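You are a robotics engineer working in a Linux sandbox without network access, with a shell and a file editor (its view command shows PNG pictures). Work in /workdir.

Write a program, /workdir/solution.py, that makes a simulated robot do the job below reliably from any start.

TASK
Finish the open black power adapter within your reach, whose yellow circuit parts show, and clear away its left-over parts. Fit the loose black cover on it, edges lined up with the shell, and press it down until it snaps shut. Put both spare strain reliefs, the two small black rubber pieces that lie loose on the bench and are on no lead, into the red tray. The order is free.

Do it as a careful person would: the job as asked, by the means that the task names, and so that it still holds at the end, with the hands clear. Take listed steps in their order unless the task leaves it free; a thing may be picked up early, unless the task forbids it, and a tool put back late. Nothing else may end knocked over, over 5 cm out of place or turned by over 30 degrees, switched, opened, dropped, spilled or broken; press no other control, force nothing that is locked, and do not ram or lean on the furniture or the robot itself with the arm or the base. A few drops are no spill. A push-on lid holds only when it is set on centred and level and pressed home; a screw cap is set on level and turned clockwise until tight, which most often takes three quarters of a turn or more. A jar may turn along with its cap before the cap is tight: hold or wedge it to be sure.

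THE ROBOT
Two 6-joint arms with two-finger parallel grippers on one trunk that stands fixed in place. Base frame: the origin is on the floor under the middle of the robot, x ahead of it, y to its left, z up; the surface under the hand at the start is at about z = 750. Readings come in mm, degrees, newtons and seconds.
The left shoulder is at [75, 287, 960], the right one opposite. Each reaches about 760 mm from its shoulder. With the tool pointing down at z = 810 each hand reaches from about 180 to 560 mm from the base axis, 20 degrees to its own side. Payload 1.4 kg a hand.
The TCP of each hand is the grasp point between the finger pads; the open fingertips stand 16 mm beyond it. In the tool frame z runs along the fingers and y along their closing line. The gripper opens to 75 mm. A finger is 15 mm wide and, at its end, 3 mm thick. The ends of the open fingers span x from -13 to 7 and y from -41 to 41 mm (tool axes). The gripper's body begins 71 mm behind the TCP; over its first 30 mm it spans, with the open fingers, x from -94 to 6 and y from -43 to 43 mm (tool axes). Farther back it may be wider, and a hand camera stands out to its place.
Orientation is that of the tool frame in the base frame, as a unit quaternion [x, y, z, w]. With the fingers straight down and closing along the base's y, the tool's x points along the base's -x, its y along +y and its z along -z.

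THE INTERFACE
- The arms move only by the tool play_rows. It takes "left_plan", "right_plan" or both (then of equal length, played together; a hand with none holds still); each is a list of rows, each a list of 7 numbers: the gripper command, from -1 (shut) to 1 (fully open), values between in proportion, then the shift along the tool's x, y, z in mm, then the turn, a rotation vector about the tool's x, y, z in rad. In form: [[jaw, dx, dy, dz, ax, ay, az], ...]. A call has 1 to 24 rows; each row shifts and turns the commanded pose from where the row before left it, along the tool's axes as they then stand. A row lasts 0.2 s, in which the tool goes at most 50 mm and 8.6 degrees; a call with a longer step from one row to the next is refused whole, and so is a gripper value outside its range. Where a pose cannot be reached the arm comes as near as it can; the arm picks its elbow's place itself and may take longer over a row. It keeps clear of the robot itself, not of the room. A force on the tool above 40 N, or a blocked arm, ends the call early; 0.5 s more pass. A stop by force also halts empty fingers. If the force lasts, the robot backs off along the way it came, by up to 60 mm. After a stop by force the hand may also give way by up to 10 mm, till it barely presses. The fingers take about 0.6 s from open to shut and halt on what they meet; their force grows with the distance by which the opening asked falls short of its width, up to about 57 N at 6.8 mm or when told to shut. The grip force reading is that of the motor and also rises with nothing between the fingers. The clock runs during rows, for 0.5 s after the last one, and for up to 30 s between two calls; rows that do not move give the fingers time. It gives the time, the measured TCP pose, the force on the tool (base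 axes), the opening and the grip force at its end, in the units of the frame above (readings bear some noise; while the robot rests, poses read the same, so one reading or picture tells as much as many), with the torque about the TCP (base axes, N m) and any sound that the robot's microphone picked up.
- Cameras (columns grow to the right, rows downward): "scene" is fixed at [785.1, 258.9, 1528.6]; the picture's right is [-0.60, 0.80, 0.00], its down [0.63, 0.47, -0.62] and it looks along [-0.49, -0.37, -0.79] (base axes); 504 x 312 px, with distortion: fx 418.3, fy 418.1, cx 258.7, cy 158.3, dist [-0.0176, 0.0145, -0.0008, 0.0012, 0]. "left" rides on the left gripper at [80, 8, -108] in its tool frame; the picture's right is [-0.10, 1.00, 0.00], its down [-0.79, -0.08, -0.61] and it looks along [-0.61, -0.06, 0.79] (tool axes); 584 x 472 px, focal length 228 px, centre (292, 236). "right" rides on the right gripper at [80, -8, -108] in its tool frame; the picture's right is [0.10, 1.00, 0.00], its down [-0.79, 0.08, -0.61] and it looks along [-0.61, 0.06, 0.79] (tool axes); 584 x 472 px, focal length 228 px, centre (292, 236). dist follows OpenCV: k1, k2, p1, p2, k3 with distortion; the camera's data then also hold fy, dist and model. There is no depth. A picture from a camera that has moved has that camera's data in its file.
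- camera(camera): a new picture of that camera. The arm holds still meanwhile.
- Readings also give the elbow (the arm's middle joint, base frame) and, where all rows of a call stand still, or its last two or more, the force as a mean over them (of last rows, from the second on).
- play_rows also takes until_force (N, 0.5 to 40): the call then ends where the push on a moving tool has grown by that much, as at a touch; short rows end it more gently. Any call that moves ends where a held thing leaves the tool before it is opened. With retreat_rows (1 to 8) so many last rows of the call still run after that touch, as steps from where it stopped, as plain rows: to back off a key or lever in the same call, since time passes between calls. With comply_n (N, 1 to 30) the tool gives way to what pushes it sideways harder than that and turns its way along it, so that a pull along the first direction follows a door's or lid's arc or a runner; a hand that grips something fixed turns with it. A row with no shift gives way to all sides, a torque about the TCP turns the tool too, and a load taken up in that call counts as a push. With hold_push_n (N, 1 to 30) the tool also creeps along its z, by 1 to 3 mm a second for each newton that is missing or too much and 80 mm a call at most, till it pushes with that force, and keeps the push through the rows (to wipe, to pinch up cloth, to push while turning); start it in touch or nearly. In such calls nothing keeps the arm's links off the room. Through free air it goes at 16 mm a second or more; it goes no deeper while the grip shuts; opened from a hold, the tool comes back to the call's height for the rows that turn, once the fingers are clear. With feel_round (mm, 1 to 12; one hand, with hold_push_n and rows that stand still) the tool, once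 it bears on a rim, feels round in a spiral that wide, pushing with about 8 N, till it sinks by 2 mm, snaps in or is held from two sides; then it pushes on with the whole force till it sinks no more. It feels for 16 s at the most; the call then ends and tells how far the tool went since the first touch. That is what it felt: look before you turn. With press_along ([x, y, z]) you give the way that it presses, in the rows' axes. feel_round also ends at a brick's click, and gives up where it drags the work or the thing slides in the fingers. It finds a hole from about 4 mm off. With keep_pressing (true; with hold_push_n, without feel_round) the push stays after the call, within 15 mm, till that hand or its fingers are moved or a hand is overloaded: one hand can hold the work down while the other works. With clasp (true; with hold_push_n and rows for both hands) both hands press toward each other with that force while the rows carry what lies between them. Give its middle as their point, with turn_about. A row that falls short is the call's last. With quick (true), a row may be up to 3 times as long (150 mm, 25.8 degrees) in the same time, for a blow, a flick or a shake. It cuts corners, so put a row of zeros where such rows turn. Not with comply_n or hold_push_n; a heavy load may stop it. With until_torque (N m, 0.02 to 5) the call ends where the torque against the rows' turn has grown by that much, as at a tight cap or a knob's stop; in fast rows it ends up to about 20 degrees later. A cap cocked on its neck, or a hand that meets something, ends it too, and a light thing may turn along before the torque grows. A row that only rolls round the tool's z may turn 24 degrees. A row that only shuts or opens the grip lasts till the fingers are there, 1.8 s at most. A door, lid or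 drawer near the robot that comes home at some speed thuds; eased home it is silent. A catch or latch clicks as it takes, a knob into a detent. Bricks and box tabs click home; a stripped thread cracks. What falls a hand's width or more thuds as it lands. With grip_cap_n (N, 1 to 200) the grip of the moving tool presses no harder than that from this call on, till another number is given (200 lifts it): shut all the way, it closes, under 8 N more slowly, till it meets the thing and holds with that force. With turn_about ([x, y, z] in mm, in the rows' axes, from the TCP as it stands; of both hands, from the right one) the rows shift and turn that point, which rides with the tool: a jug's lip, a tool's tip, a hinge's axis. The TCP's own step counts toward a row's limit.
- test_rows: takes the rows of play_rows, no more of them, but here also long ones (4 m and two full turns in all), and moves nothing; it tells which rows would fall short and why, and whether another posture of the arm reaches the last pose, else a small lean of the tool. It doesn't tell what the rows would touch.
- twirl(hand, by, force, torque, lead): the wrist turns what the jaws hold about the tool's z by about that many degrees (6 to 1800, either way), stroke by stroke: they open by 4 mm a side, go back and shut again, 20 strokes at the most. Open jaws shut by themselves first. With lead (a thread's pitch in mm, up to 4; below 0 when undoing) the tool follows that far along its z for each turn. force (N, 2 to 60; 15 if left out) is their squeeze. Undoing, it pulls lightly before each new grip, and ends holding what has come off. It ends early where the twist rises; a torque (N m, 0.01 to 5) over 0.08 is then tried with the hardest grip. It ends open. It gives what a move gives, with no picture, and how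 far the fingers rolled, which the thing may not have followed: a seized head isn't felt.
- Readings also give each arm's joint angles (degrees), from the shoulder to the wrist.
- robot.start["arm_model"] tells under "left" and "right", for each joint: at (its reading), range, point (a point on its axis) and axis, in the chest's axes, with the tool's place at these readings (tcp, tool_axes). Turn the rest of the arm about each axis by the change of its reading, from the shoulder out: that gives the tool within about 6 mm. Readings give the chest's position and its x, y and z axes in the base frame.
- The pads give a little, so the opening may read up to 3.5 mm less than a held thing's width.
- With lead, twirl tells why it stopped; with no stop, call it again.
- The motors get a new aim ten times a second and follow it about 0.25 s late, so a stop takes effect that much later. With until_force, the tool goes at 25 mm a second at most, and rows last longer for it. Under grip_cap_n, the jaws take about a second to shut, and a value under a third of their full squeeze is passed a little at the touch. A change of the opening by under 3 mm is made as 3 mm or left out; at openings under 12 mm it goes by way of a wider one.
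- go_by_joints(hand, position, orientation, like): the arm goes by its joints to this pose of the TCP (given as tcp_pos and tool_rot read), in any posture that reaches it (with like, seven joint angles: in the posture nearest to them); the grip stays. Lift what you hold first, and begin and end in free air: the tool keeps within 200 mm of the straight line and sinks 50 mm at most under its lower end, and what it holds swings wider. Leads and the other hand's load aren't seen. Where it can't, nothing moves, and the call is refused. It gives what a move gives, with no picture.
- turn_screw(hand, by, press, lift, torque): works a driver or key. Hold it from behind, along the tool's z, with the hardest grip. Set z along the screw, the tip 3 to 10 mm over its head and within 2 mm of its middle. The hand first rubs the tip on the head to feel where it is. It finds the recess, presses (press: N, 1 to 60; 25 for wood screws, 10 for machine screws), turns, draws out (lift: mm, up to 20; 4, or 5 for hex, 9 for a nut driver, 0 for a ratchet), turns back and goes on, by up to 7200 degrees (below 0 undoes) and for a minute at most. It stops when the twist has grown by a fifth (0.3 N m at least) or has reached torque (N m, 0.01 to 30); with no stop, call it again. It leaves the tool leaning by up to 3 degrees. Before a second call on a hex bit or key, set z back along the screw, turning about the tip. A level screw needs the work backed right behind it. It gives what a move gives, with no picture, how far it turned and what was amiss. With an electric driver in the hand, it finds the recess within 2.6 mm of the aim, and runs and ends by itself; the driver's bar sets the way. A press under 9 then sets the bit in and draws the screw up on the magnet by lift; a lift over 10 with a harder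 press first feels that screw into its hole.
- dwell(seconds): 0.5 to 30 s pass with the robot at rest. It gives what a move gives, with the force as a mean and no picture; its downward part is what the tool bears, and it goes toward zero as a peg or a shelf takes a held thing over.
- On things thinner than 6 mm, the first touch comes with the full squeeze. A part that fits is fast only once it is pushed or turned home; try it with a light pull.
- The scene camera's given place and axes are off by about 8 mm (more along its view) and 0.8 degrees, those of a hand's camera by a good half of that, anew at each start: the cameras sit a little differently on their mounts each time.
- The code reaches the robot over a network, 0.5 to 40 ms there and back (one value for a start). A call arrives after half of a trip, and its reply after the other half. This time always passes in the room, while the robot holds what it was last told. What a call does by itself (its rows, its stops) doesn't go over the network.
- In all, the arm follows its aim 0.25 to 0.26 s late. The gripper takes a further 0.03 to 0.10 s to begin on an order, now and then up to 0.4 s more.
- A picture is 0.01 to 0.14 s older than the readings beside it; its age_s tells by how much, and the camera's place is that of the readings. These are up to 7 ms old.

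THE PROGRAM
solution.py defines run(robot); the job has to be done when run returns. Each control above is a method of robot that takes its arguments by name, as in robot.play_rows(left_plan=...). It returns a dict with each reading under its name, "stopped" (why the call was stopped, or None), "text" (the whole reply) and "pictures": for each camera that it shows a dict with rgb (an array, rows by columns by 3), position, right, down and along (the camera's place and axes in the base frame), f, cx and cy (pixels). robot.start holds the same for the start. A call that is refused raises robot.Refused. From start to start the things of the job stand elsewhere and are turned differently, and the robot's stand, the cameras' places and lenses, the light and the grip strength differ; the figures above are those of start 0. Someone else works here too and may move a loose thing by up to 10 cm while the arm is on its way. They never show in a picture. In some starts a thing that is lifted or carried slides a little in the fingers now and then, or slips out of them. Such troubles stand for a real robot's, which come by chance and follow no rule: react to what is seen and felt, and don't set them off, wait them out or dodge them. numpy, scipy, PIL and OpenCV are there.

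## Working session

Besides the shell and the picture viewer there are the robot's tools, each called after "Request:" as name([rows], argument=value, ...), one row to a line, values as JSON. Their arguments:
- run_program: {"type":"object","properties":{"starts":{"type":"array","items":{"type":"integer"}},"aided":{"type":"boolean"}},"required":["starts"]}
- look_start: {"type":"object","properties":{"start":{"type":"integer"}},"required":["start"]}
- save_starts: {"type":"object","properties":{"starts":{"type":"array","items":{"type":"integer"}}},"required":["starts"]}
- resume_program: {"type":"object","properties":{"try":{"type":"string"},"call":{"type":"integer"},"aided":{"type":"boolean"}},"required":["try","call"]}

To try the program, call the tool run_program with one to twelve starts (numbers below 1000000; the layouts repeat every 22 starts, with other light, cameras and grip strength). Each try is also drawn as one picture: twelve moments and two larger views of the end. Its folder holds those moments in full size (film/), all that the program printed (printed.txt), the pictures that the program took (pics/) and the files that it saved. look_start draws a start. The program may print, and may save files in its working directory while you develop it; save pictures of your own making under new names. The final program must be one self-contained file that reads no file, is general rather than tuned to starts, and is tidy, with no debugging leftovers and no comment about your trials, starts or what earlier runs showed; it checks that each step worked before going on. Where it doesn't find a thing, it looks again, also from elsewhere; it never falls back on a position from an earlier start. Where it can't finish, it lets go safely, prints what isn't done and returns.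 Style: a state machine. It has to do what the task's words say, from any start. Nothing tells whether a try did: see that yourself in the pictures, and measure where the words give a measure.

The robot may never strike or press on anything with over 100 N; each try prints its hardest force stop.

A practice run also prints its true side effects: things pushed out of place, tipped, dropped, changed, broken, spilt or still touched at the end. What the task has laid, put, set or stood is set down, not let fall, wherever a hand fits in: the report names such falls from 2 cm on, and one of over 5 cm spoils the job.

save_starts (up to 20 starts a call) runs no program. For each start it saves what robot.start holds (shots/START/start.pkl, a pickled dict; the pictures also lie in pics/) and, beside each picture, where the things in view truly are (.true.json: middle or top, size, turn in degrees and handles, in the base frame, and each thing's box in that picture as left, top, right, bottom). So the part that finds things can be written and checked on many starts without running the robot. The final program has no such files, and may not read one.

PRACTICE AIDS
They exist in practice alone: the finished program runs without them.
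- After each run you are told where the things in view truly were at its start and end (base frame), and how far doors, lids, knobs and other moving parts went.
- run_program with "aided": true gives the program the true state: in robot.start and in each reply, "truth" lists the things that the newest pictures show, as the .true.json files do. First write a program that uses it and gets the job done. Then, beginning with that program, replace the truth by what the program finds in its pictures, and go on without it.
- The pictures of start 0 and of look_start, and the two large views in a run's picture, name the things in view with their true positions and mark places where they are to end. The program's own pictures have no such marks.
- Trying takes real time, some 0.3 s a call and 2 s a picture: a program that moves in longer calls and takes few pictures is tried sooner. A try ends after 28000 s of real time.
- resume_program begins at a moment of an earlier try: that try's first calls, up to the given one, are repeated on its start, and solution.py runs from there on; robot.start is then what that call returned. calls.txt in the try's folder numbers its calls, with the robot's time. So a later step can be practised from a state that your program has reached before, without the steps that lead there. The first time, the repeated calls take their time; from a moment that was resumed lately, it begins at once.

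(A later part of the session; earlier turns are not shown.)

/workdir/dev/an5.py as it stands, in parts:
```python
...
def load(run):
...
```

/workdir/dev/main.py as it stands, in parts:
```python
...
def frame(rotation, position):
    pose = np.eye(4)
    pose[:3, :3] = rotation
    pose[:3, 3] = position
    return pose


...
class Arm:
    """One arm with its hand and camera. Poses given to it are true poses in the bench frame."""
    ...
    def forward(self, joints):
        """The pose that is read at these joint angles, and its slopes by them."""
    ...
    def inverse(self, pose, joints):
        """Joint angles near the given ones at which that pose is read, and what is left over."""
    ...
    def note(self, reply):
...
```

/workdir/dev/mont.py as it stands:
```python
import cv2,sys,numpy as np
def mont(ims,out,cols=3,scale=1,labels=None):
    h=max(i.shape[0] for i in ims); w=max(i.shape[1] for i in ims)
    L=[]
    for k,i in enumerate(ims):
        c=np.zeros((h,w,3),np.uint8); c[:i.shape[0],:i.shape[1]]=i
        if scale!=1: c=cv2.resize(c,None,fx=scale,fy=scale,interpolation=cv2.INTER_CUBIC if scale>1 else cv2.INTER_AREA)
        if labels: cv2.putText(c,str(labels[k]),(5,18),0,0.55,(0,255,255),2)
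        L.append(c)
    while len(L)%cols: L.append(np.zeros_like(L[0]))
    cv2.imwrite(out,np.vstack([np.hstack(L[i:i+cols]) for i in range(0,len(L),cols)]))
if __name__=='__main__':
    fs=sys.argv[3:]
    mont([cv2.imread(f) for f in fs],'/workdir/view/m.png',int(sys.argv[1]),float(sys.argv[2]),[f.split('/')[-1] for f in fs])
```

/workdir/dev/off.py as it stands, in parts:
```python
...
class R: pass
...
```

```bash
cd /workdir/dev; cat > lead2.py <<'E'
from off import *
np.set_printoptions(precision=2,suppress=True,linewidth=200)
def data(run,pre=None,side='left'):
    L=pickle.load(open(f'../runs/{run}/log.pkl','rb'))
    if pre: L=pickle.load(open(f'../runs/{pre[0]}/log.pkl','rb'))[:pre[1]+1]+L[1:]
    r=R(); r.start=L[0][2]; a=Arm(r,side); c=a.read_pose; aim=a.joints.copy(); out=[]
    for i,(n,k,rep) in enumerate(L[1:],1):
        if n!='play_rows' or side+'_plan' not in k: continue
        q0=a.joints.copy(); a.note(rep); a0=aim
        for row in k[side+'_plan']:
            c=c@frame(Rotation.from_rotvec(row[4:]).as_matrix(),row[1:4]); aim=a.inverse(c,aim)[0]
        if rep['stopped']: c=a.read_pose; aim=a.joints.copy()
        J=a.forward(a.joints)[1]; F=np.array(rep.get(side+'_mean force',rep[side+'_ft_force'])); F=np.array(rep[side+'_ft_force'])
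        tau=-(J[:3].T@F/np.radians(1)/1000+J[3:].T@rep[side+'_wrist_torque'])
        out.append((i,aim-a0,a.joints-q0,aim-a.joints,tau,len(k[side+'_plan']),J,rep['clock']))
    return out
if __name__=='__main__':
    for i,da,dq,l,t,n,J,c in data(sys.argv[1],(sys.argv[2],int(sys.argv[3])) if len(sys.argv)>2 else None):
        e=l-t/Arm.STIFFNESS; print(i,n,c,'daim',da[1:3],'dq',dq[1:3],'true lead',(t/Arm.STIFFNESS)[:4],'extra',e[:4],(J@e)[:3].round(1))
E
python3 lead2.py 022_start3;  python3 lead2.py 024_start3 022_start3 18 | tail -7; python3 lead2.py 023_start3 022_start3 18 | tail -21
```

```text
1 6 2.4 daim [16.   -0.54] dq [15.17 -0.34] true lead [-0.11 -0.14 -1.04 -7.39] extra [0.03 0.97 0.84 7.48] [-32.1  16.3  -3.9]
3 3 3.6 daim [  8.94 -14.44] dq [  9.28 -14.38] true lead [ -0.43  -0.99  -2.25 -13.89] extra [ 0.4   1.48  1.99 13.75] [-65.4  21.1 -19.1]
5 2 4.7 daim [ 5.86 -1.86] dq [ 5.69 -1.83] true lead [0.25 0.17 0.43 2.65] extra [-0.04  0.49 -0.71 -3.04] [15.1 -4.8  1.9]
8 5 6.9 daim [ 15.67 -13.17] dq [ 15.28 -12.52] true lead [  0.4   -1.35  -2.86 -20.08] extra [-0.11  2.4   1.93 20.64] [-83.6  59.3 -23.6]
9 1 7.6 daim [ 0.1  -0.16] dq [ 0.6  -1.06] true lead [  0.19  -0.74  -1.6  -11.56] extra [ 0.03  1.29  1.56 11.61] [-49.   34.  -14.8]
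11 2 8.7 daim [0.97 4.43] dq [0.97 3.5 ] true lead [-0.08  0.54  0.19 -1.06] extra [0.14 0.   0.7  0.42] [-4.9  2.2 -2.9]
13 1 9.5 daim [0.46 1.12] dq [0.42 1.25] true lead [0.05 0.69 0.44 0.49] extra [-0.09 -0.11  0.33 -1.21] [ 3.7 -1.2 -0.7]
14 1 10.3 daim [0.27 0.66] dq [0.22 0.77] true lead [0.06 0.59 0.39 0.69] extra [-0.13  0.05  0.27 -1.3 ] [ 4.3 -0.8 -1.7]
15 1 11.0 daim [0.14 0.32] dq [ 0.36 -0.01] true lead [-0.08  0.44  0.07 -1.48] extra [-0.05 -0.02  0.91  0.69] [-6.5  4.2 -3.5]
17 1 11.8 daim [0.2  0.23] dq [0.24 0.05] true lead [-0.36  0.65  0.48  1.05] extra [ 0.22 -0.26  0.69 -1.91] [ 1.3 -7.6 -1.1]
19 3 13.9 daim [0. 0.] dq [0.17 1.25] true lead [-0.26 -0.86 -1.53 -9.45] extra [0.17 1.08 1.45 9.43] [-45.1  25.  -12.7]
21 3 15.7 daim [0. 0.] dq [-0.04  0.01] true lead [-0.1   0.02  0.15  1.3 ] extra [-0.07  0.24 -0.24 -1.36] [ 5.2 -3.6 -1.3]
23 3 18.0 daim [0. 0.] dq [-0.  0.] true lead [-0.14  0.63  0.74  3.47] extra [-0.04 -0.37 -0.83 -3.52] [ 16.9 -11.8   5.6]
25 3 19.4 daim [0. 0.] dq [-0.01  0.04] true lead [-0.1   0.02  0.   -0.11] extra [-0.06  0.25 -0.13  0.07] [ 0.1  0.9 -1.5]
27 3 21.8 daim [0. 0.] dq [ 0.02 -0.02] true lead [ 0.17 -0.2  -0.5  -3.46] extra [-0.33  0.45  0.4   3.4 ] [-12.6  13.6  -4.5]
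29 3 23.2 daim [0. 0.] dq [-0.03  0.03] true lead [0.07 0.11 0.08 0.18] extra [-0.23  0.16 -0.21 -0.23] [ 3.5  2.3 -0.4]
31 3 24.4 daim [-3.46 -2.96] dq [-2.4  -2.23] true lead [ 0.05 -0.64 -0.52 -1.37] extra [-0.05 -0.15 -0.34  2.06] [-5.   4.6  3. ]
33 2 25.5 daim [-1.93  3.44] dq [-1.91  2.75] true lead [ 0.08  0.92  2.02 13.49] extra [  0.19  -1.73  -2.19 -13.33] [ 57.4 -44.   20.9]
35 5 27.1 daim [  8.16 -14.41] dq [  6.08 -13.17] true lead [ 0.02 -0.96 -1.48 -9.77] extra [-0.07  2.24  0.07 10.76] [-45.7  23.9 -17.7]
19 1 12.7 daim [-0.75 -0.63] dq [-0.07  0.4 ] true lead [-0.06 -0.29 -0.25 -0.76] extra [ 0.04 -0.01  0.39  0.28] [-2.9  1.5 -1.4]
21 3 13.9 daim [-0.  0.] dq [-0.02 -0.14] true lead [0.29 0.06 0.57 4.72] extra [ 0.19 -0.34 -0.28 -5.06] [ 21.  -11.9   3.1]
23 2 15.0 daim [ 0. -0.] dq [0.01 0.09] true lead [0.22 0.67 0.89 4.72] extra [ 0.16 -0.96 -0.7  -4.74] [ 22.6 -14.3   9.9]
25 2 16.0 daim [ 0. -0.] dq [ 0.07 -0.01] true lead [ 0.28 -0.39 -0.73 -4.8 ] extra [0.06 0.02 0.93 4.68] [-19.3  16.   -3.3]
27 2 17.1 daim [-0.  0.] dq [-0.04  0.31] true lead [ 0.09 -0.27 -0.25 -0.87] extra [ 0.16 -0.05  0.14  1.11] [-4.8  2.5 -0. ]
29 7 19.1 daim [-0.  0.] dq [-0.01 -0.59] true lead [0.02 0.26 0.41 2.39] extra [-0.14 -0.58  0.08 -2.71] [11.6 -5.7  3.9]
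31 2 20.1 daim [-2.68 -3.91] dq [-2.15 -3.3 ] true lead [-0.21  0.81  2.28 17.25] extra [  0.19  -1.65  -2.4  -17.07] [ 71.6 -52.2  21.4]
19 4 13.3 daim [-4.36 -9.6 ] dq [-3.47 -7.51] true lead [-0.19 -1.1  -1.43 -7.97] extra [0.13 0.6  0.51 8.6 ] [-34.9  20.   -5.9]
20 2 14.2 daim [2.15 3.97] dq [1.05 2.66] true lead [0.04 0.81 0.77 3.04] extra [-0.13 -0.21 -0.38 -3.34] [14.6 -7.9  2.9]
21 3 15.3 daim [0. 0.] dq [0.02 0.01] true lead [-0.08  0.71  0.54  1.37] extra [ 0.01 -0.14 -0.16 -1.68] [ 6.4 -5.2  1.5]
22 15 18.9 daim [0. 0.] dq [-0.    0.07] true lead [-0.23  0.44  0.42  1.68] extra [ 0.17  0.14 -0.11 -1.95] [ 5.3 -7.5 -1. ]
24 2 25.3 daim [-1.75 -4.55] dq [-0.51 -3.56] true lead [ -0.03  -1.59  -2.23 -13.47] extra [ 0.09  0.93  1.55 13.65] [-57.   35.1 -11.6]
25 2 26.6 daim [1.84 4.5 ] dq [0.3  4.17] true lead [-0.02  0.76  1.09  6.29] extra [ 0.08  0.12 -1.44 -6.3 ] [ 26.8 -20.1   4. ]
26 3 27.9 daim [0. 0.] dq [0.02 0.01] true lead [-0.23  0.31 -0.   -1.71] extra [ 0.22  0.55 -0.36  1.81] [-8.9 -0.3 -2.7]
27 3 29.2 daim [0. 0.] dq [ 0.06 -0.06] true lead [-0.01  0.61  0.37  0.31] extra [-0.    0.2  -0.67 -0.18] [ 3.  -1.9  1.2]
28 2 30.2 daim [-1.78 -4.58] dq [-0.37 -4.96] true lead [0.11 0.16 0.92 8.31] extra [-0.16 -0.77 -0.84 -8.19] [ 35.2 -19.5   9. ]
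29 2 31.1 daim [1.99 4.19] dq [0.66 4.35] true lead [ -0.41  -0.36  -1.32 -10.88] extra [ 0.55  1.07  1.25 10.59] [-50.2  21.2 -12. ]
30 3 33.0 daim [0. 0.] dq [ 0.13 -0.04] true lead [ 0.02 -0.63 -1.11 -7.44] extra [0.01 1.22 1.08 7.15] [-32.2  21.  -13. ]
31 3 35.2 daim [0. 0.] dq [-0.01 -0.07] true lead [-0.12 -0.09 -0.04  0.11] extra [ 0.1   0.68  0.07 -0.44] [-0.8 -1.1 -5.9]
32 2 36.1 daim [-1.93 -3.87] dq [-0.29 -3.63] true lead [ 0.06 -0.31  0.2   3.75] extra [-0.05 -0.73 -0.41 -3.84] [ 16.6 -10.3   6.8]
33 2 37.3 daim [1.92 3.86] dq [0.07 4.44] true lead [ -0.37  -1.37  -2.49 -16.41] extra [ 0.47  2.18  1.7  16.64] [-73.9  40.8 -21.8]
34 3 42.4 daim [0. 0.] dq [0.12 0.22] true lead [ 0.22 -0.37 -0.78 -5.3 ] extra [-0.23  1.07 -0.23  5.72] [-19.8  16.7  -6.6]
35 2 43.3 daim [-2.16 -4.07] dq [-0.52 -5.05] true lead [-0.02 -1.02 -0.98 -4.2 ] extra [-0.02  0.08  0.95  3.95] [-18.1  11.   -4.1]
36 2 44.3 daim [2.21 3.98] dq [0.26 4.24] true lead [-0.27  0.45  0.03 -2.12] extra [ 0.26  0.55 -0.31  2.3 ] [-10.6   1.4  -2.9]
37 3 46.4 daim [0. 0.] dq [-0.04  0.08] true lead [ 0.03  0.04 -0.15 -1.77] extra [-0.07  1.01 -0.2   2.05] [-8.  6. -7.]
38 2 47.6 daim [-2.24 -3.9 ] dq [-0.48 -3.68] true lead [ -0.27  -1.24  -1.92 -12.21] extra [ 0.29  0.54  1.34 12.38] [-52.8  28.5  -8.2]
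39 2 48.5 daim [2.38 3.84] dq [0.34 3.5 ] true lead [0.19 0.66 0.51 1.26] extra [-0.12  0.68 -0.74 -1.15] [ 7.7 -1.  -2.4]
40 3 50.2 daim [0. 0.] dq [0.53 0.02] true lead [-0.09 -0.58 -1.12 -7.75] extra [0.2  1.38 0.87 7.6 ] [-34.5  19.8 -13.5]
```

```bash
cd /workdir; ls; ls src dev runs; wc -l src/*; cat src/a_base.py
```

```text
__pycache__
dev
pics
runs
shots
solution.py
src
start0
view
dev:
__pycache__
an1.py
an2.py
an3.py
an4.py
an5.py
an6.py
an7.py
an8.py
build.sh
cal1.pkl
cal1.py
cal2.pkl
cal2.py
cal3.py
cal4.pkl
cal4.py
cmdtrack.py
kin.py
lead.py
lead2.py
lib0.py
logtail.py
main.py
mont.py
off.py
plot.py
rect.py
show.py
t1.py
t2.py
t3.py
t4.py
t5.py
t6.py
t7.py
t8.py
t9.py
v13.pkl
v14.pkl
vis.py
x1.py
x2.py
x3.py
x4.py
x5.py
x6.py
x7.py
x8.py
x9.py
xlib.py

runs:
003_start0
004_start1
004_start2
005_start12
005_start19
005_start4
005_start9
006_start0
007_start0
008_start0
009_start1
009_start2
010_start0
011_start1
011_start3
012_start3
013_start3
014_start3
015_start11
015_start6
016_start3
017_start3
018_start3
019_start3
020_start3
021_start3
022_start3
023_start3
024_start3

src:
a_base.py
b_vision.py
c_arm.py
d_things.py
  133 src/a_base.py
  331 src/b_vision.py
  202 src/c_arm.py
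  113 src/d_things.py
  779 total
"""Close the open power adapter and put both spare strain reliefs into the red tray.

All geometry is reckoned in the bench frame: x runs across the bench, away from
the robot, from the middle of the groove; y runs along the bench, from straight
ahead of the robot; z is the height over the floor. Lengths are in mm and angles in degrees.

The arms' readings are some way off the truth, so every picture is first placed
by the bench's long edges, and the fingertips in it tell where the hand is.
"""
import cv2
import numpy as np
from numpy.linalg import inv, norm
from scipy.spatial.transform import Rotation


# ---------------------------------------------------------------- geometry

def frame(rotation, position):
    pose = np.eye(4)
    pose[:3, :3] = rotation
    pose[:3, 3] = position
    return pose


def turn(rotvec):
    return Rotation.from_rotvec(rotvec, degrees=True).as_matrix()


def flat(x, y, z, yaw):
    """A level pose."""
    return frame(turn([0, 0, yaw]), [x, y, z])


def apply(pose, points):
    return np.asarray(points, float) @ pose[:3, :3].T + pose[:3, 3]


def nudged(pose, step):
    """The pose shifted by step[:3] and turned about its origin by step[3:]."""
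    return frame(turn(step[3:]) @ pose[:3, :3], pose[:3, 3] + step[:3])


def raised(pose, height):
    return frame(pose[:3, :3], pose[:3, 3] + [0, 0, height])


def between(a, b):
    """The step that nudges pose a into pose b."""
    rotation = Rotation.from_matrix(b[:3, :3] @ a[:3, :3].T)
    return np.r_[b[:3, 3] - a[:3, 3], rotation.as_rotvec(degrees=True)]


def yaw_of(pose):
    return np.degrees(np.arctan2(pose[1, 0], pose[0, 0]))


def tilt_of(pose):
    return np.degrees(np.arccos(min(abs(pose[2, 2]), 1.0)))


def wrapped(angle, period=360):
    return (angle + period / 2) % period - period / 2


def pointing(yaw, lean=0.0, roll=0.0):
    """Tool axes: fingers down, the camera looking toward yaw, the tips leant that way."""
    return turn([0, 0, yaw]) @ turn([roll, 0, 0]) @ turn([0, -lean, 0]) @ np.diag([-1.0, 1, -1])


def rounded_box(length, width, radius, rings):
    """Points of a box with round corners; rings are (height, inset) pairs."""
    points = []
    for height, inset in rings:
        for quarter, (sx, sy) in enumerate(((1, 1), (-1, 1), (-1, -1), (1, -1))):
            angle = np.linspace(0, np.pi / 2, 7) + quarter * np.pi / 2
            points.append(np.c_[sx * (length / 2 - radius) + (radius - inset) * np.cos(angle),
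                                sy * (width / 2 - radius) + (radius - inset) * np.sin(angle),
                                np.full(7, height)])
    return np.vstack(points)


def box(xs, ys, zs):
    return np.array([(x, y, z) for x in xs for y in ys for z in zs], float)


# ------------------------------------------------------------ known shapes

BENCH_Z, BOARD_Z, GROOVE_Z = 750.0, 756.0, 749.0
BENCH_EDGE, TRIM_EDGE, BOARDS_NEAR, GROOVE_HALF, BOARDS_FAR = -200.0, -170.5, -66.0, 13.2, 74.2
# The long edges of the wood: x, z and the side on which the wood lies.
BENCH_LINES = np.array([(TRIM_EDGE, BENCH_Z - 0.6, 1), (BOARDS_NEAR, BOARD_Z - 0.6, 1),
                        (-GROOVE_HALF, BOARD_Z, -1), (GROOVE_HALF, BOARD_Z, 1),
                        (BOARDS_FAR, BOARD_Z, -1)])

BOARD_COLOUR = np.array([190.0, 143, 82])

CASE_LENGTH, CASE_WIDTH = 104.0, 58.0
COVER_HEIGHT, SHELL_HEIGHT, PARTS_HEIGHT = 19.0, 17.0, 33.0
COVER = rounded_box(CASE_LENGTH, CASE_WIDTH, 6.0, [(0, 0), (15.3, 0), (17.2, 0.5), (18.6, 1.9), (19.1, 3.8)])
SHELL = rounded_box(CASE_LENGTH, CASE_WIDTH, 6.2, [(0, 2.4), (0.3, 1.2), (1.2, 0.3), (2.4, 0), (SHELL_HEIGHT, 0)])
LIP = box([1.9 - CASE_LENGTH / 2], range(-9, 20), [18.3])      # the inner edge of the shell's lip, at the lead's end
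OPEN_ADAPTER = rounded_box(CASE_LENGTH, CASE_WIDTH, 6, [(0, 0), (PARTS_HEIGHT, 0)])

TRANSFORMER, LEAD_EXIT = (-8.0, 2.0), -17.0      # in the shell, whose x points away from the lead

TRAY_RIM_Z, TRAY_FLOOR_Z = 800.0, 752.5
TRAY = rounded_box(200, 150, 12, [(0, 12), (47, 4), (47, 0), (50, 0)])

FULL_OPENING, TIP_Z = 75.0, 16.0


def fingertip(opening, side):
    """The last 14 mm of a finger, in the tool frame."""
    return np.vstack([box((6, -4.6 - 0.8 * back), side * (opening / 2 + np.array([0, 2.6 + 0.18 * back])),
                          [TIP_Z - back]) for back in (0, 14)])


def hand_parts(opening):
    """Convex parts that together enclose the hand, in the tool frame."""
    parts = [box((8, -94), (-opening / 2 - 30, opening / 2 + 30), (-66, -140)),
             box((8, -94), (-50, 50), (-68, -140))]
    for side in (1, -1):
        root = box((6, -75), side * (opening / 2 + np.array([0, 28])), [-66])
        parts.append(np.vstack([fingertip(opening, side), root]))
    return parts


def surface_height(x):
    x = np.asarray(x, float)
    height = np.where((x > BOARDS_NEAR) & (x < BOARDS_FAR), BOARD_Z, BENCH_Z)
    return np.where(abs(x) < GROOVE_HALF, GROOVE_Z, height)
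```

```bash
cd /workdir; cat src/b_vision.py
```

```text
# ---------------------------------------------------------------- pictures

def sample(image, pixels):
    pixels = np.asarray(pixels, np.float32)
    grid = pixels.reshape(-1, pixels.shape[-2], 2)
    values = cv2.remap(image, grid[..., 0], grid[..., 1], cv2.INTER_LINEAR, borderMode=cv2.BORDER_REPLICATE)
    return values.reshape(pixels.shape[:-1] + image.shape[2:])


def disk(size):
    return cv2.getStructuringElement(cv2.MORPH_ELLIPSE, (size, size))


def ramp(value, low, high):
    return np.clip((value - low) / (high - low), 0, 1)


def woodiness(rgb):
    r, g, b = np.moveaxis(rgb, -1, 0) + 1
    hue = (g - b) / np.maximum(r - b, 1)
    return ramp((r - b) / (r + b), 0.06, 0.14) * ramp(hue, 0.2, 0.3) * ramp(hue, 0.95, 0.85) * ramp(r, 50, 70)


class View:
    """A picture, the pose of its camera, and the pixels that the hand hides."""

    def __init__(self, picture):
        self.rgb = picture["rgb"].astype(np.float32)
        r, g, b = np.moveaxis(self.rgb, -1, 0)
        self.warmth = r - b
        # Low on black things alone, also where they shine.
        self.lightness = 0.65 * (r + np.maximum(r - b, 0) + np.maximum(2 * g - r - b, 0))
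        self.focal = picture["f"]
        self.centre = np.array([picture["cx"], picture["cy"]]) - 0.5
        axes = np.array([picture["right"], picture["down"], picture["along"]], float).T
        self.pose = frame(Rotation.from_matrix(axes).as_matrix(), picture["position"])
        self.hidden = np.zeros(r.shape, np.uint8)
        self.gain = np.ones(3, np.float32)
        self.placed = False

    @property
    def middle(self):
        """The y along the bench about which the camera sees it."""
        eye, axis = self.pose[:3, 3], self.pose[:3, 2]
        return np.clip(eye[1] + axis[1] * (eye[2] - BOARD_Z) / max(-axis[2], 0.5), -150, 150)

    def balance(self):
        """Find the gains that give the boards their usual colour."""
        spots = box((-55, -40, -25, 25, 45, 65), self.middle + np.arange(-300, 300, 10), [BOARD_Z])
        pixels = self.project(spots)
        colours = sample(self.rgb, pixels)[self.shows(pixels)]
        colours = colours[woodiness(colours) > 0.5]
        if len(colours) > 20:
            self.gain = np.float32(BOARD_COLOUR / np.median(colours, axis=0))

    def project(self, points, pose=None):
        pose = self.pose if pose is None else pose
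        local = (points - pose[:3, 3]) @ pose[:3, :3]
        return self.focal * local[..., :2] / np.maximum(local[..., 2:], 1.0) + self.centre

    def rays(self, pixels):
        return np.c_[(pixels - self.centre) / self.focal, np.ones(len(pixels))] @ self.pose[:3, :3].T

    def silhouette(self, points, margin=0):
        """Mask of a convex thing, grown by margin pixels."""
        mask = np.zeros_like(self.hidden)
        pixels = np.clip(self.project(points), -5000, 5000)
        cv2.fillConvexPoly(mask, cv2.convexHull(np.round(pixels).astype(np.int32)), 1)
        return cv2.dilate(mask, disk(2 * margin + 1)) if margin else mask

    def shows(self, pixels, also_hidden=0):
        rows, columns = self.hidden.shape
        u, v = np.moveaxis(np.round(np.clip(pixels, -9, 9999)).astype(int), -1, 0)
        inside = (u > 2) & (u < columns - 3) & (v > 2) & (v < rows - 3)
        hidden = self.hidden | also_hidden
        return inside & (hidden[np.clip(v, 0, rows - 1), np.clip(u, 0, columns - 1)] == 0)

    def downward_pixels(self):
        """A thin grid of the free pixels that look down, and their rays."""
        rows, columns = self.hidden.shape
        pixels = np.mgrid[6:columns:7, 6:rows:6].reshape(2, -1).T
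        rays = self.rays(pixels)
        keep = self.shows(pixels) & (rays[:, 2] < -0.3 * norm(rays, axis=1))
        return pixels[keep], rays[keep]


class TopView:
    """A picture redrawn on a level plane, one pixel a mm; rows run along x."""

    def __init__(self, view, height, xs=(-220, 220), ys=(-400, 330)):
        self.origin = np.array([xs[0], ys[0]])
        self.x, self.y = np.mgrid[xs[0]:xs[1], ys[0]:ys[1]]
        points = np.dstack([self.x, self.y, np.broadcast_to(height, self.x.shape)])
        self.pixels = view.project(points)
        rays = points - view.pose[:3, 3]
        self.valid = view.shows(self.pixels) & (rays[..., 2] < -0.3 * norm(rays, axis=2))
        self.rgb = sample(view.rgb, self.pixels) * view.gain

    def blobs(self, mask):
        """The points (x, y) of each connected part of the mask, the largest first."""
        count, labels = cv2.connectedComponents((mask & self.valid).astype(np.uint8))
        cells = np.argwhere(labels)
        owner = labels[cells[:, 0], cells[:, 1]]
        return sorted((cells[owner == k] + self.origin for k in range(1, count)), key=len, reverse=True)


# ----------------------------------------------------------- model fitting

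GLOW = 0.2      # pixels by which a bright ground eats into a dark thing


def search(score, spread, rounds=10, count=250):
    """The step, of about that spread, with the highest score (cross-entropy method)."""
    random = np.random.default_rng(0)
    spread = np.asarray(spread, float)
    mean, shape = np.zeros(len(spread)), np.eye(len(spread))
    for _ in range(rounds):
        trials = random.multivariate_normal(mean, shape, count)
        best = trials[np.argsort(-score(trials * spread))[:count // 10]]
        shape = 0.7 * (best - mean).T @ (best - mean) / len(best) + 0.15 * shape
        mean = best.mean(axis=0)
    return mean * spread


def robust_fit(residuals, step, spread, scale):
    """Gauss-Newton on residuals in pixels, with a prior of that spread about zero."""
    free = np.flatnonzero(spread)
    prior = (1.5 / np.asarray(spread, float)[free]) ** 2
    step = np.array(step, float)
    for _ in range(4):
        error = residuals(step)
        slope = np.stack([residuals(step + 1e-3 * np.eye(len(step))[k]) - error for k in free], axis=1) / 1e-3
        weighted = slope.T / (1 + (error / scale) ** 2) ** 2
        step[free] -= np.linalg.solve(weighted @ slope + np.diag(prior), weighted @ error + prior * step[free])
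    return step


def steepest_rise(image, pixels, normals, reach):
    """Where the image rises most along each normal, and by how much."""
    if not len(pixels):
        return pixels, np.zeros(0)
    offsets = np.arange(-reach - 1.5, reach + 1.6, 0.5)
    lines = pixels[:, None] + offsets[:, None] * normals[:, None]
    across = (normals[:, ::-1] * [-1, 1])[:, None]
    profile = sum(sample(image, lines + k * across) for k in (-1, 0, 1)) / 3
    rise, offsets = profile[:, 4:] - profile[:, :-4], offsets[3:-3]
    peak = np.argmax(rise[:, 1:-1] * (1 - 0.3 * (offsets / reach) ** 2), axis=1)
    before, top, after = (rise[np.arange(len(peak)), peak + k] for k in range(3))
    shift = offsets[peak] + 0.5 * np.clip(0.5 * (before - after) / np.minimum(before - 2 * top + after, -1e-6), -1, 1)
    return pixels + shift[:, None] * normals, top


def outline(view, shape, pose, spacing=2.5):
    """Points of a convex shape that lie on its outline in the view, and the outward normals."""
    pixels = view.project(apply(pose, shape))
    first = cv2.convexHull(pixels.astype(np.float32), returnPoints=False)[:, 0]
    second = np.roll(first, -1)
    sides = pixels[second] - pixels[first]
    ends = np.r_[0, np.cumsum(norm(sides, axis=1))]
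    places = np.arange(0, ends[-1], max(spacing, ends[-1] / 400))
    side = np.searchsorted(ends, places, "right") - 1
    length = np.diff(ends)[side, None]
    share = (places - ends[side])[:, None] / length
    normals = sides[side, ::-1] * [1, -1] / length
    normals *= np.sign(np.sum(normals * (pixels[first[side]] - pixels.mean(axis=0))))
    return shape[first[side]] * (1 - share) + shape[second[side]] * share, normals


def align_outline(view, image, points, normals, pose, spread):
    """Coarse: the pose near the given one at which the image is brighter just outside the outline."""
    soft = cv2.GaussianBlur(image, (0, 0), 1.2)
    arms = points @ pose[:3, :3].T

    def contrast(steps):
        pixels = view.project(arms @ turn(steps[:, 3:]).transpose(0, 2, 1) + pose[:3, 3] + steps[:, None, :3])
        rise = sample(soft, pixels + 2 * normals) - sample(soft, pixels - 2 * normals)
        return np.clip(rise, -30, 70).mean(axis=1)

    return nudged(pose, search(contrast, spread))


def line_normals(view, points, along, toward):
    """The pixels of points on lines that run along one direction, and their normals toward another."""
    pixels = view.project(points)
    normals = (view.project(points + along) - pixels)[:, ::-1] * [-1, 1]
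    normals /= norm(normals, axis=1)[:, None] + 1e-9
    return pixels, normals * np.sign(np.sum(normals * (view.project(points + toward) - pixels), axis=1))[:, None]


def fit_shape(view, shape, pose, spread, coarse=None, hidden=0, image=None, inner=None):
    """Fit a dark convex thing by its outline, and by inner edges (points and normals) if there are any.

    Gives its pose and the share of its visible outline that lies on an edge.
    """
    image = view.lightness if image is None else image

    def visible_outline(at):
        points, normals = outline(view, shape, at)
        seen = view.shows(view.project(apply(at, points)), hidden)
        if inner is None:
            return points[seen], normals[seen]
        return np.vstack([points[seen], inner[0]]), np.vstack([normals[seen], inner[1]])

    if len(visible_outline(pose)[0]) < 12:
        return pose, 0.0
    if coarse is not None:
        pose = align_outline(view, image, *visible_outline(pose), pose, coarse)
    step = np.zeros(6)
    for reach in (4, 2.5, 2):
        points, normals = visible_outline(nudged(pose, step))
        edges, rise = steepest_rise(image, view.project(apply(nudged(pose, step), points)), normals, reach)
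        clear = rise > 18
        if clear.sum() < 12:
            return pose, 0.0

        def residuals(trial):
            pixels = view.project(apply(nudged(pose, trial), points[clear]))
            return np.sum((pixels - edges[clear]) * normals[clear], axis=1) - GLOW

        step = robust_fit(residuals, step, spread, reach / 2.5)
    return nudged(pose, step), np.sum(abs(residuals(step)) < 1) / len(points)


# --------------------------------------------------------------- the bench

def wood_layout(x):
    """Weights for where the bench shows wood and where it does not."""
    return 1.0 * ((x > TRIM_EDGE) & (x < BOARDS_FAR)) - 2.5 * (abs(x) < GROOVE_HALF)


def bench_match(view, yaw):
    """How well the wood in a view fits a bench turned by yaw, and that bench's distance."""
    pixels, rays = view.downward_pixels()
    spots = view.pose[:2, 3] + rays[:, :2] * (BOARD_Z - view.pose[2, 3]) / rays[:, 2:]
    votes = (woodiness(view.rgb[pixels[:, 1], pixels[:, 0]]) - 0.4) * (norm(spots, axis=1) < 800)
    bins = np.arange(-800, 801, 4)
    profile = np.histogram(spots @ turn([0, 0, yaw])[:2, 0], bins, weights=votes)[0]
    match = np.correlate(profile, wood_layout(np.arange(-200, 201, 4)), "same")
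    return match.max(), bins[match.argmax()] + 2


def find_bench(scene, hand_views):
    """The bench frame in the base frame, roughly, from pictures placed in the base frame."""
    yaw = max(np.arange(-70, 70, 1.0), key=lambda angle: bench_match(scene, angle)[0])
    distance = np.median([bench_match(view, yaw)[1] for view in [scene] + hand_views])
    return flat(distance / np.cos(np.radians(yaw)), 0, 0, yaw)


def align_bench(view, tool, mount, spread):
    """Coarse: the tool pose near the given one at which the wood lies where it should."""
    view.pose = tool @ mount
    pixels, rays = view.downward_pixels()
    votes = woodiness(view.rgb[pixels[:, 1], pixels[:, 0]]) - 0.4
    lever = view.pose[:3, 3] - tool[:3, 3]

    def agreement(steps):
        turns = turn(steps[:, 3:])
        eyes = tool[:3, 3] + steps[:, :3] + turns @ lever
        x = eyes[:, :1] + (BOARD_Z - 2 - eyes[:, 2:]) * (turns[:, 0] @ rays.T) / (turns[:, 2] @ rays.T)
        return wood_layout(x) @ votes - np.sum((steps / np.maximum(spread, 1e-9)) ** 2, axis=1)

    return nudged(tool, search(agreement, spread, rounds=12))


def bench_edges(view, reach):
    """Edge points for the bench's lines: line numbers, model points, pixels, normals; and how many were tried."""
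    along = view.middle + 120 * np.sinh(np.linspace(-2, 2, 160))
    lines = np.repeat(np.arange(len(BENCH_LINES)), len(along))
    x, z, side = BENCH_LINES[lines].T
    points = np.c_[x, np.tile(along, len(BENCH_LINES)), z]
    pixels, normals = line_normals(view, points, [0, 1, 0], side[:, None] * [1, 0, 0])
    seen = view.shows(pixels) & (apply(inv(view.pose), points)[:, 2] > 20)
    # The boards' near edge is marked by their white face, which shows from the front alone.
    seen &= (x != BOARDS_NEAR) | (view.pose[0, 3] < BOARDS_NEAR - 30)
    edges, rise = steepest_rise(view.warmth, pixels[seen], normals[seen], reach)
    clear = rise > 12
    return lines[seen][clear], points[seen][clear], edges[clear], normals[seen][clear], seen.sum()


def fit_bench(view, tool, mount, spread):
    """Fit the tool pose to the bench's edges; gives it and the share of them that agree."""
    step = np.zeros(6)
    for reach in (7, 4, 2, 2):
        view.pose = nudged(tool, step) @ mount
        lines, points, edges, normals, tried = bench_edges(view, reach)
        if len(lines) < 30:
            return tool, 0.0

        def residuals(trial):
            return np.sum((view.project(points, nudged(tool, trial) @ mount) - edges) * normals, axis=1)

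        step = robust_fit(residuals, step, spread, reach / 2.5)
    agreeing = np.bincount(lines[abs(residuals(step)) < 0.8], minlength=len(BENCH_LINES))
    return nudged(tool, step), agreeing.sum() / tried if np.sum(agreeing >= 8) >= 3 else 0.0


def scene_view(picture, bench):
    """A picture of the fixed camera, placed by the bench's edges."""
    view = View(picture)
    lens = np.array([[picture["f"], 0, view.centre[0]], [0, picture["fy"], view.centre[1]], [0, 0, 1]])
    view = View({**picture, "rgb": cv2.undistort(picture["rgb"], lens, np.asarray(picture["dist"], float))})
    spread, fixed = np.array([14, 0, 4, 0.5, 0.5, 0.8]), np.eye(4)
    view.pose = fit_bench(view, align_bench(view, inv(bench) @ view.pose, fixed, spread), fixed, spread)[0]
    view.balance()
    return view


def fit_mount(views, mount, opening):
    """The camera's true pose on the hand, from the fingertips in pictures at that opening."""
    view = views[0]
    # The fingers stay dark in all the pictures while what lies behind them changes.
    image = np.max([other.lightness for other in views], axis=0)
    kept, view.pose = view.pose, mount
    tips = [outline(view, fingertip(opening, side), np.eye(4), 1.0) for side in (1, -1)]
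    points, normals = (np.vstack(part) for part in zip(*tips))
    points, normals = points[points[:, 2] > 4], normals[points[:, 2] > 4]
    spread = np.array([5, 5, 5, 0, 0, 0])
    step = between(np.eye(4), align_outline(view, image, points, normals, np.eye(4), spread))
    for reach in (3, 2):
        edges, rise = steepest_rise(image, view.project(points + step[:3]), normals, reach)

        def residuals(trial):
            return np.sum((view.project(points + trial[:3]) - edges) * normals, axis=1) * (rise > 25)

        step = robust_fit(residuals, step, spread, reach / 2.5)
    good = (abs(residuals(step)) < 1) & (rise > 25)
    view.pose = kept
    support = min(good[points[:, 1] > 0].mean(), good[points[:, 1] < 0].mean())
    return frame(mount[:3, :3], mount[:3, 3] - step[:3]), support
```

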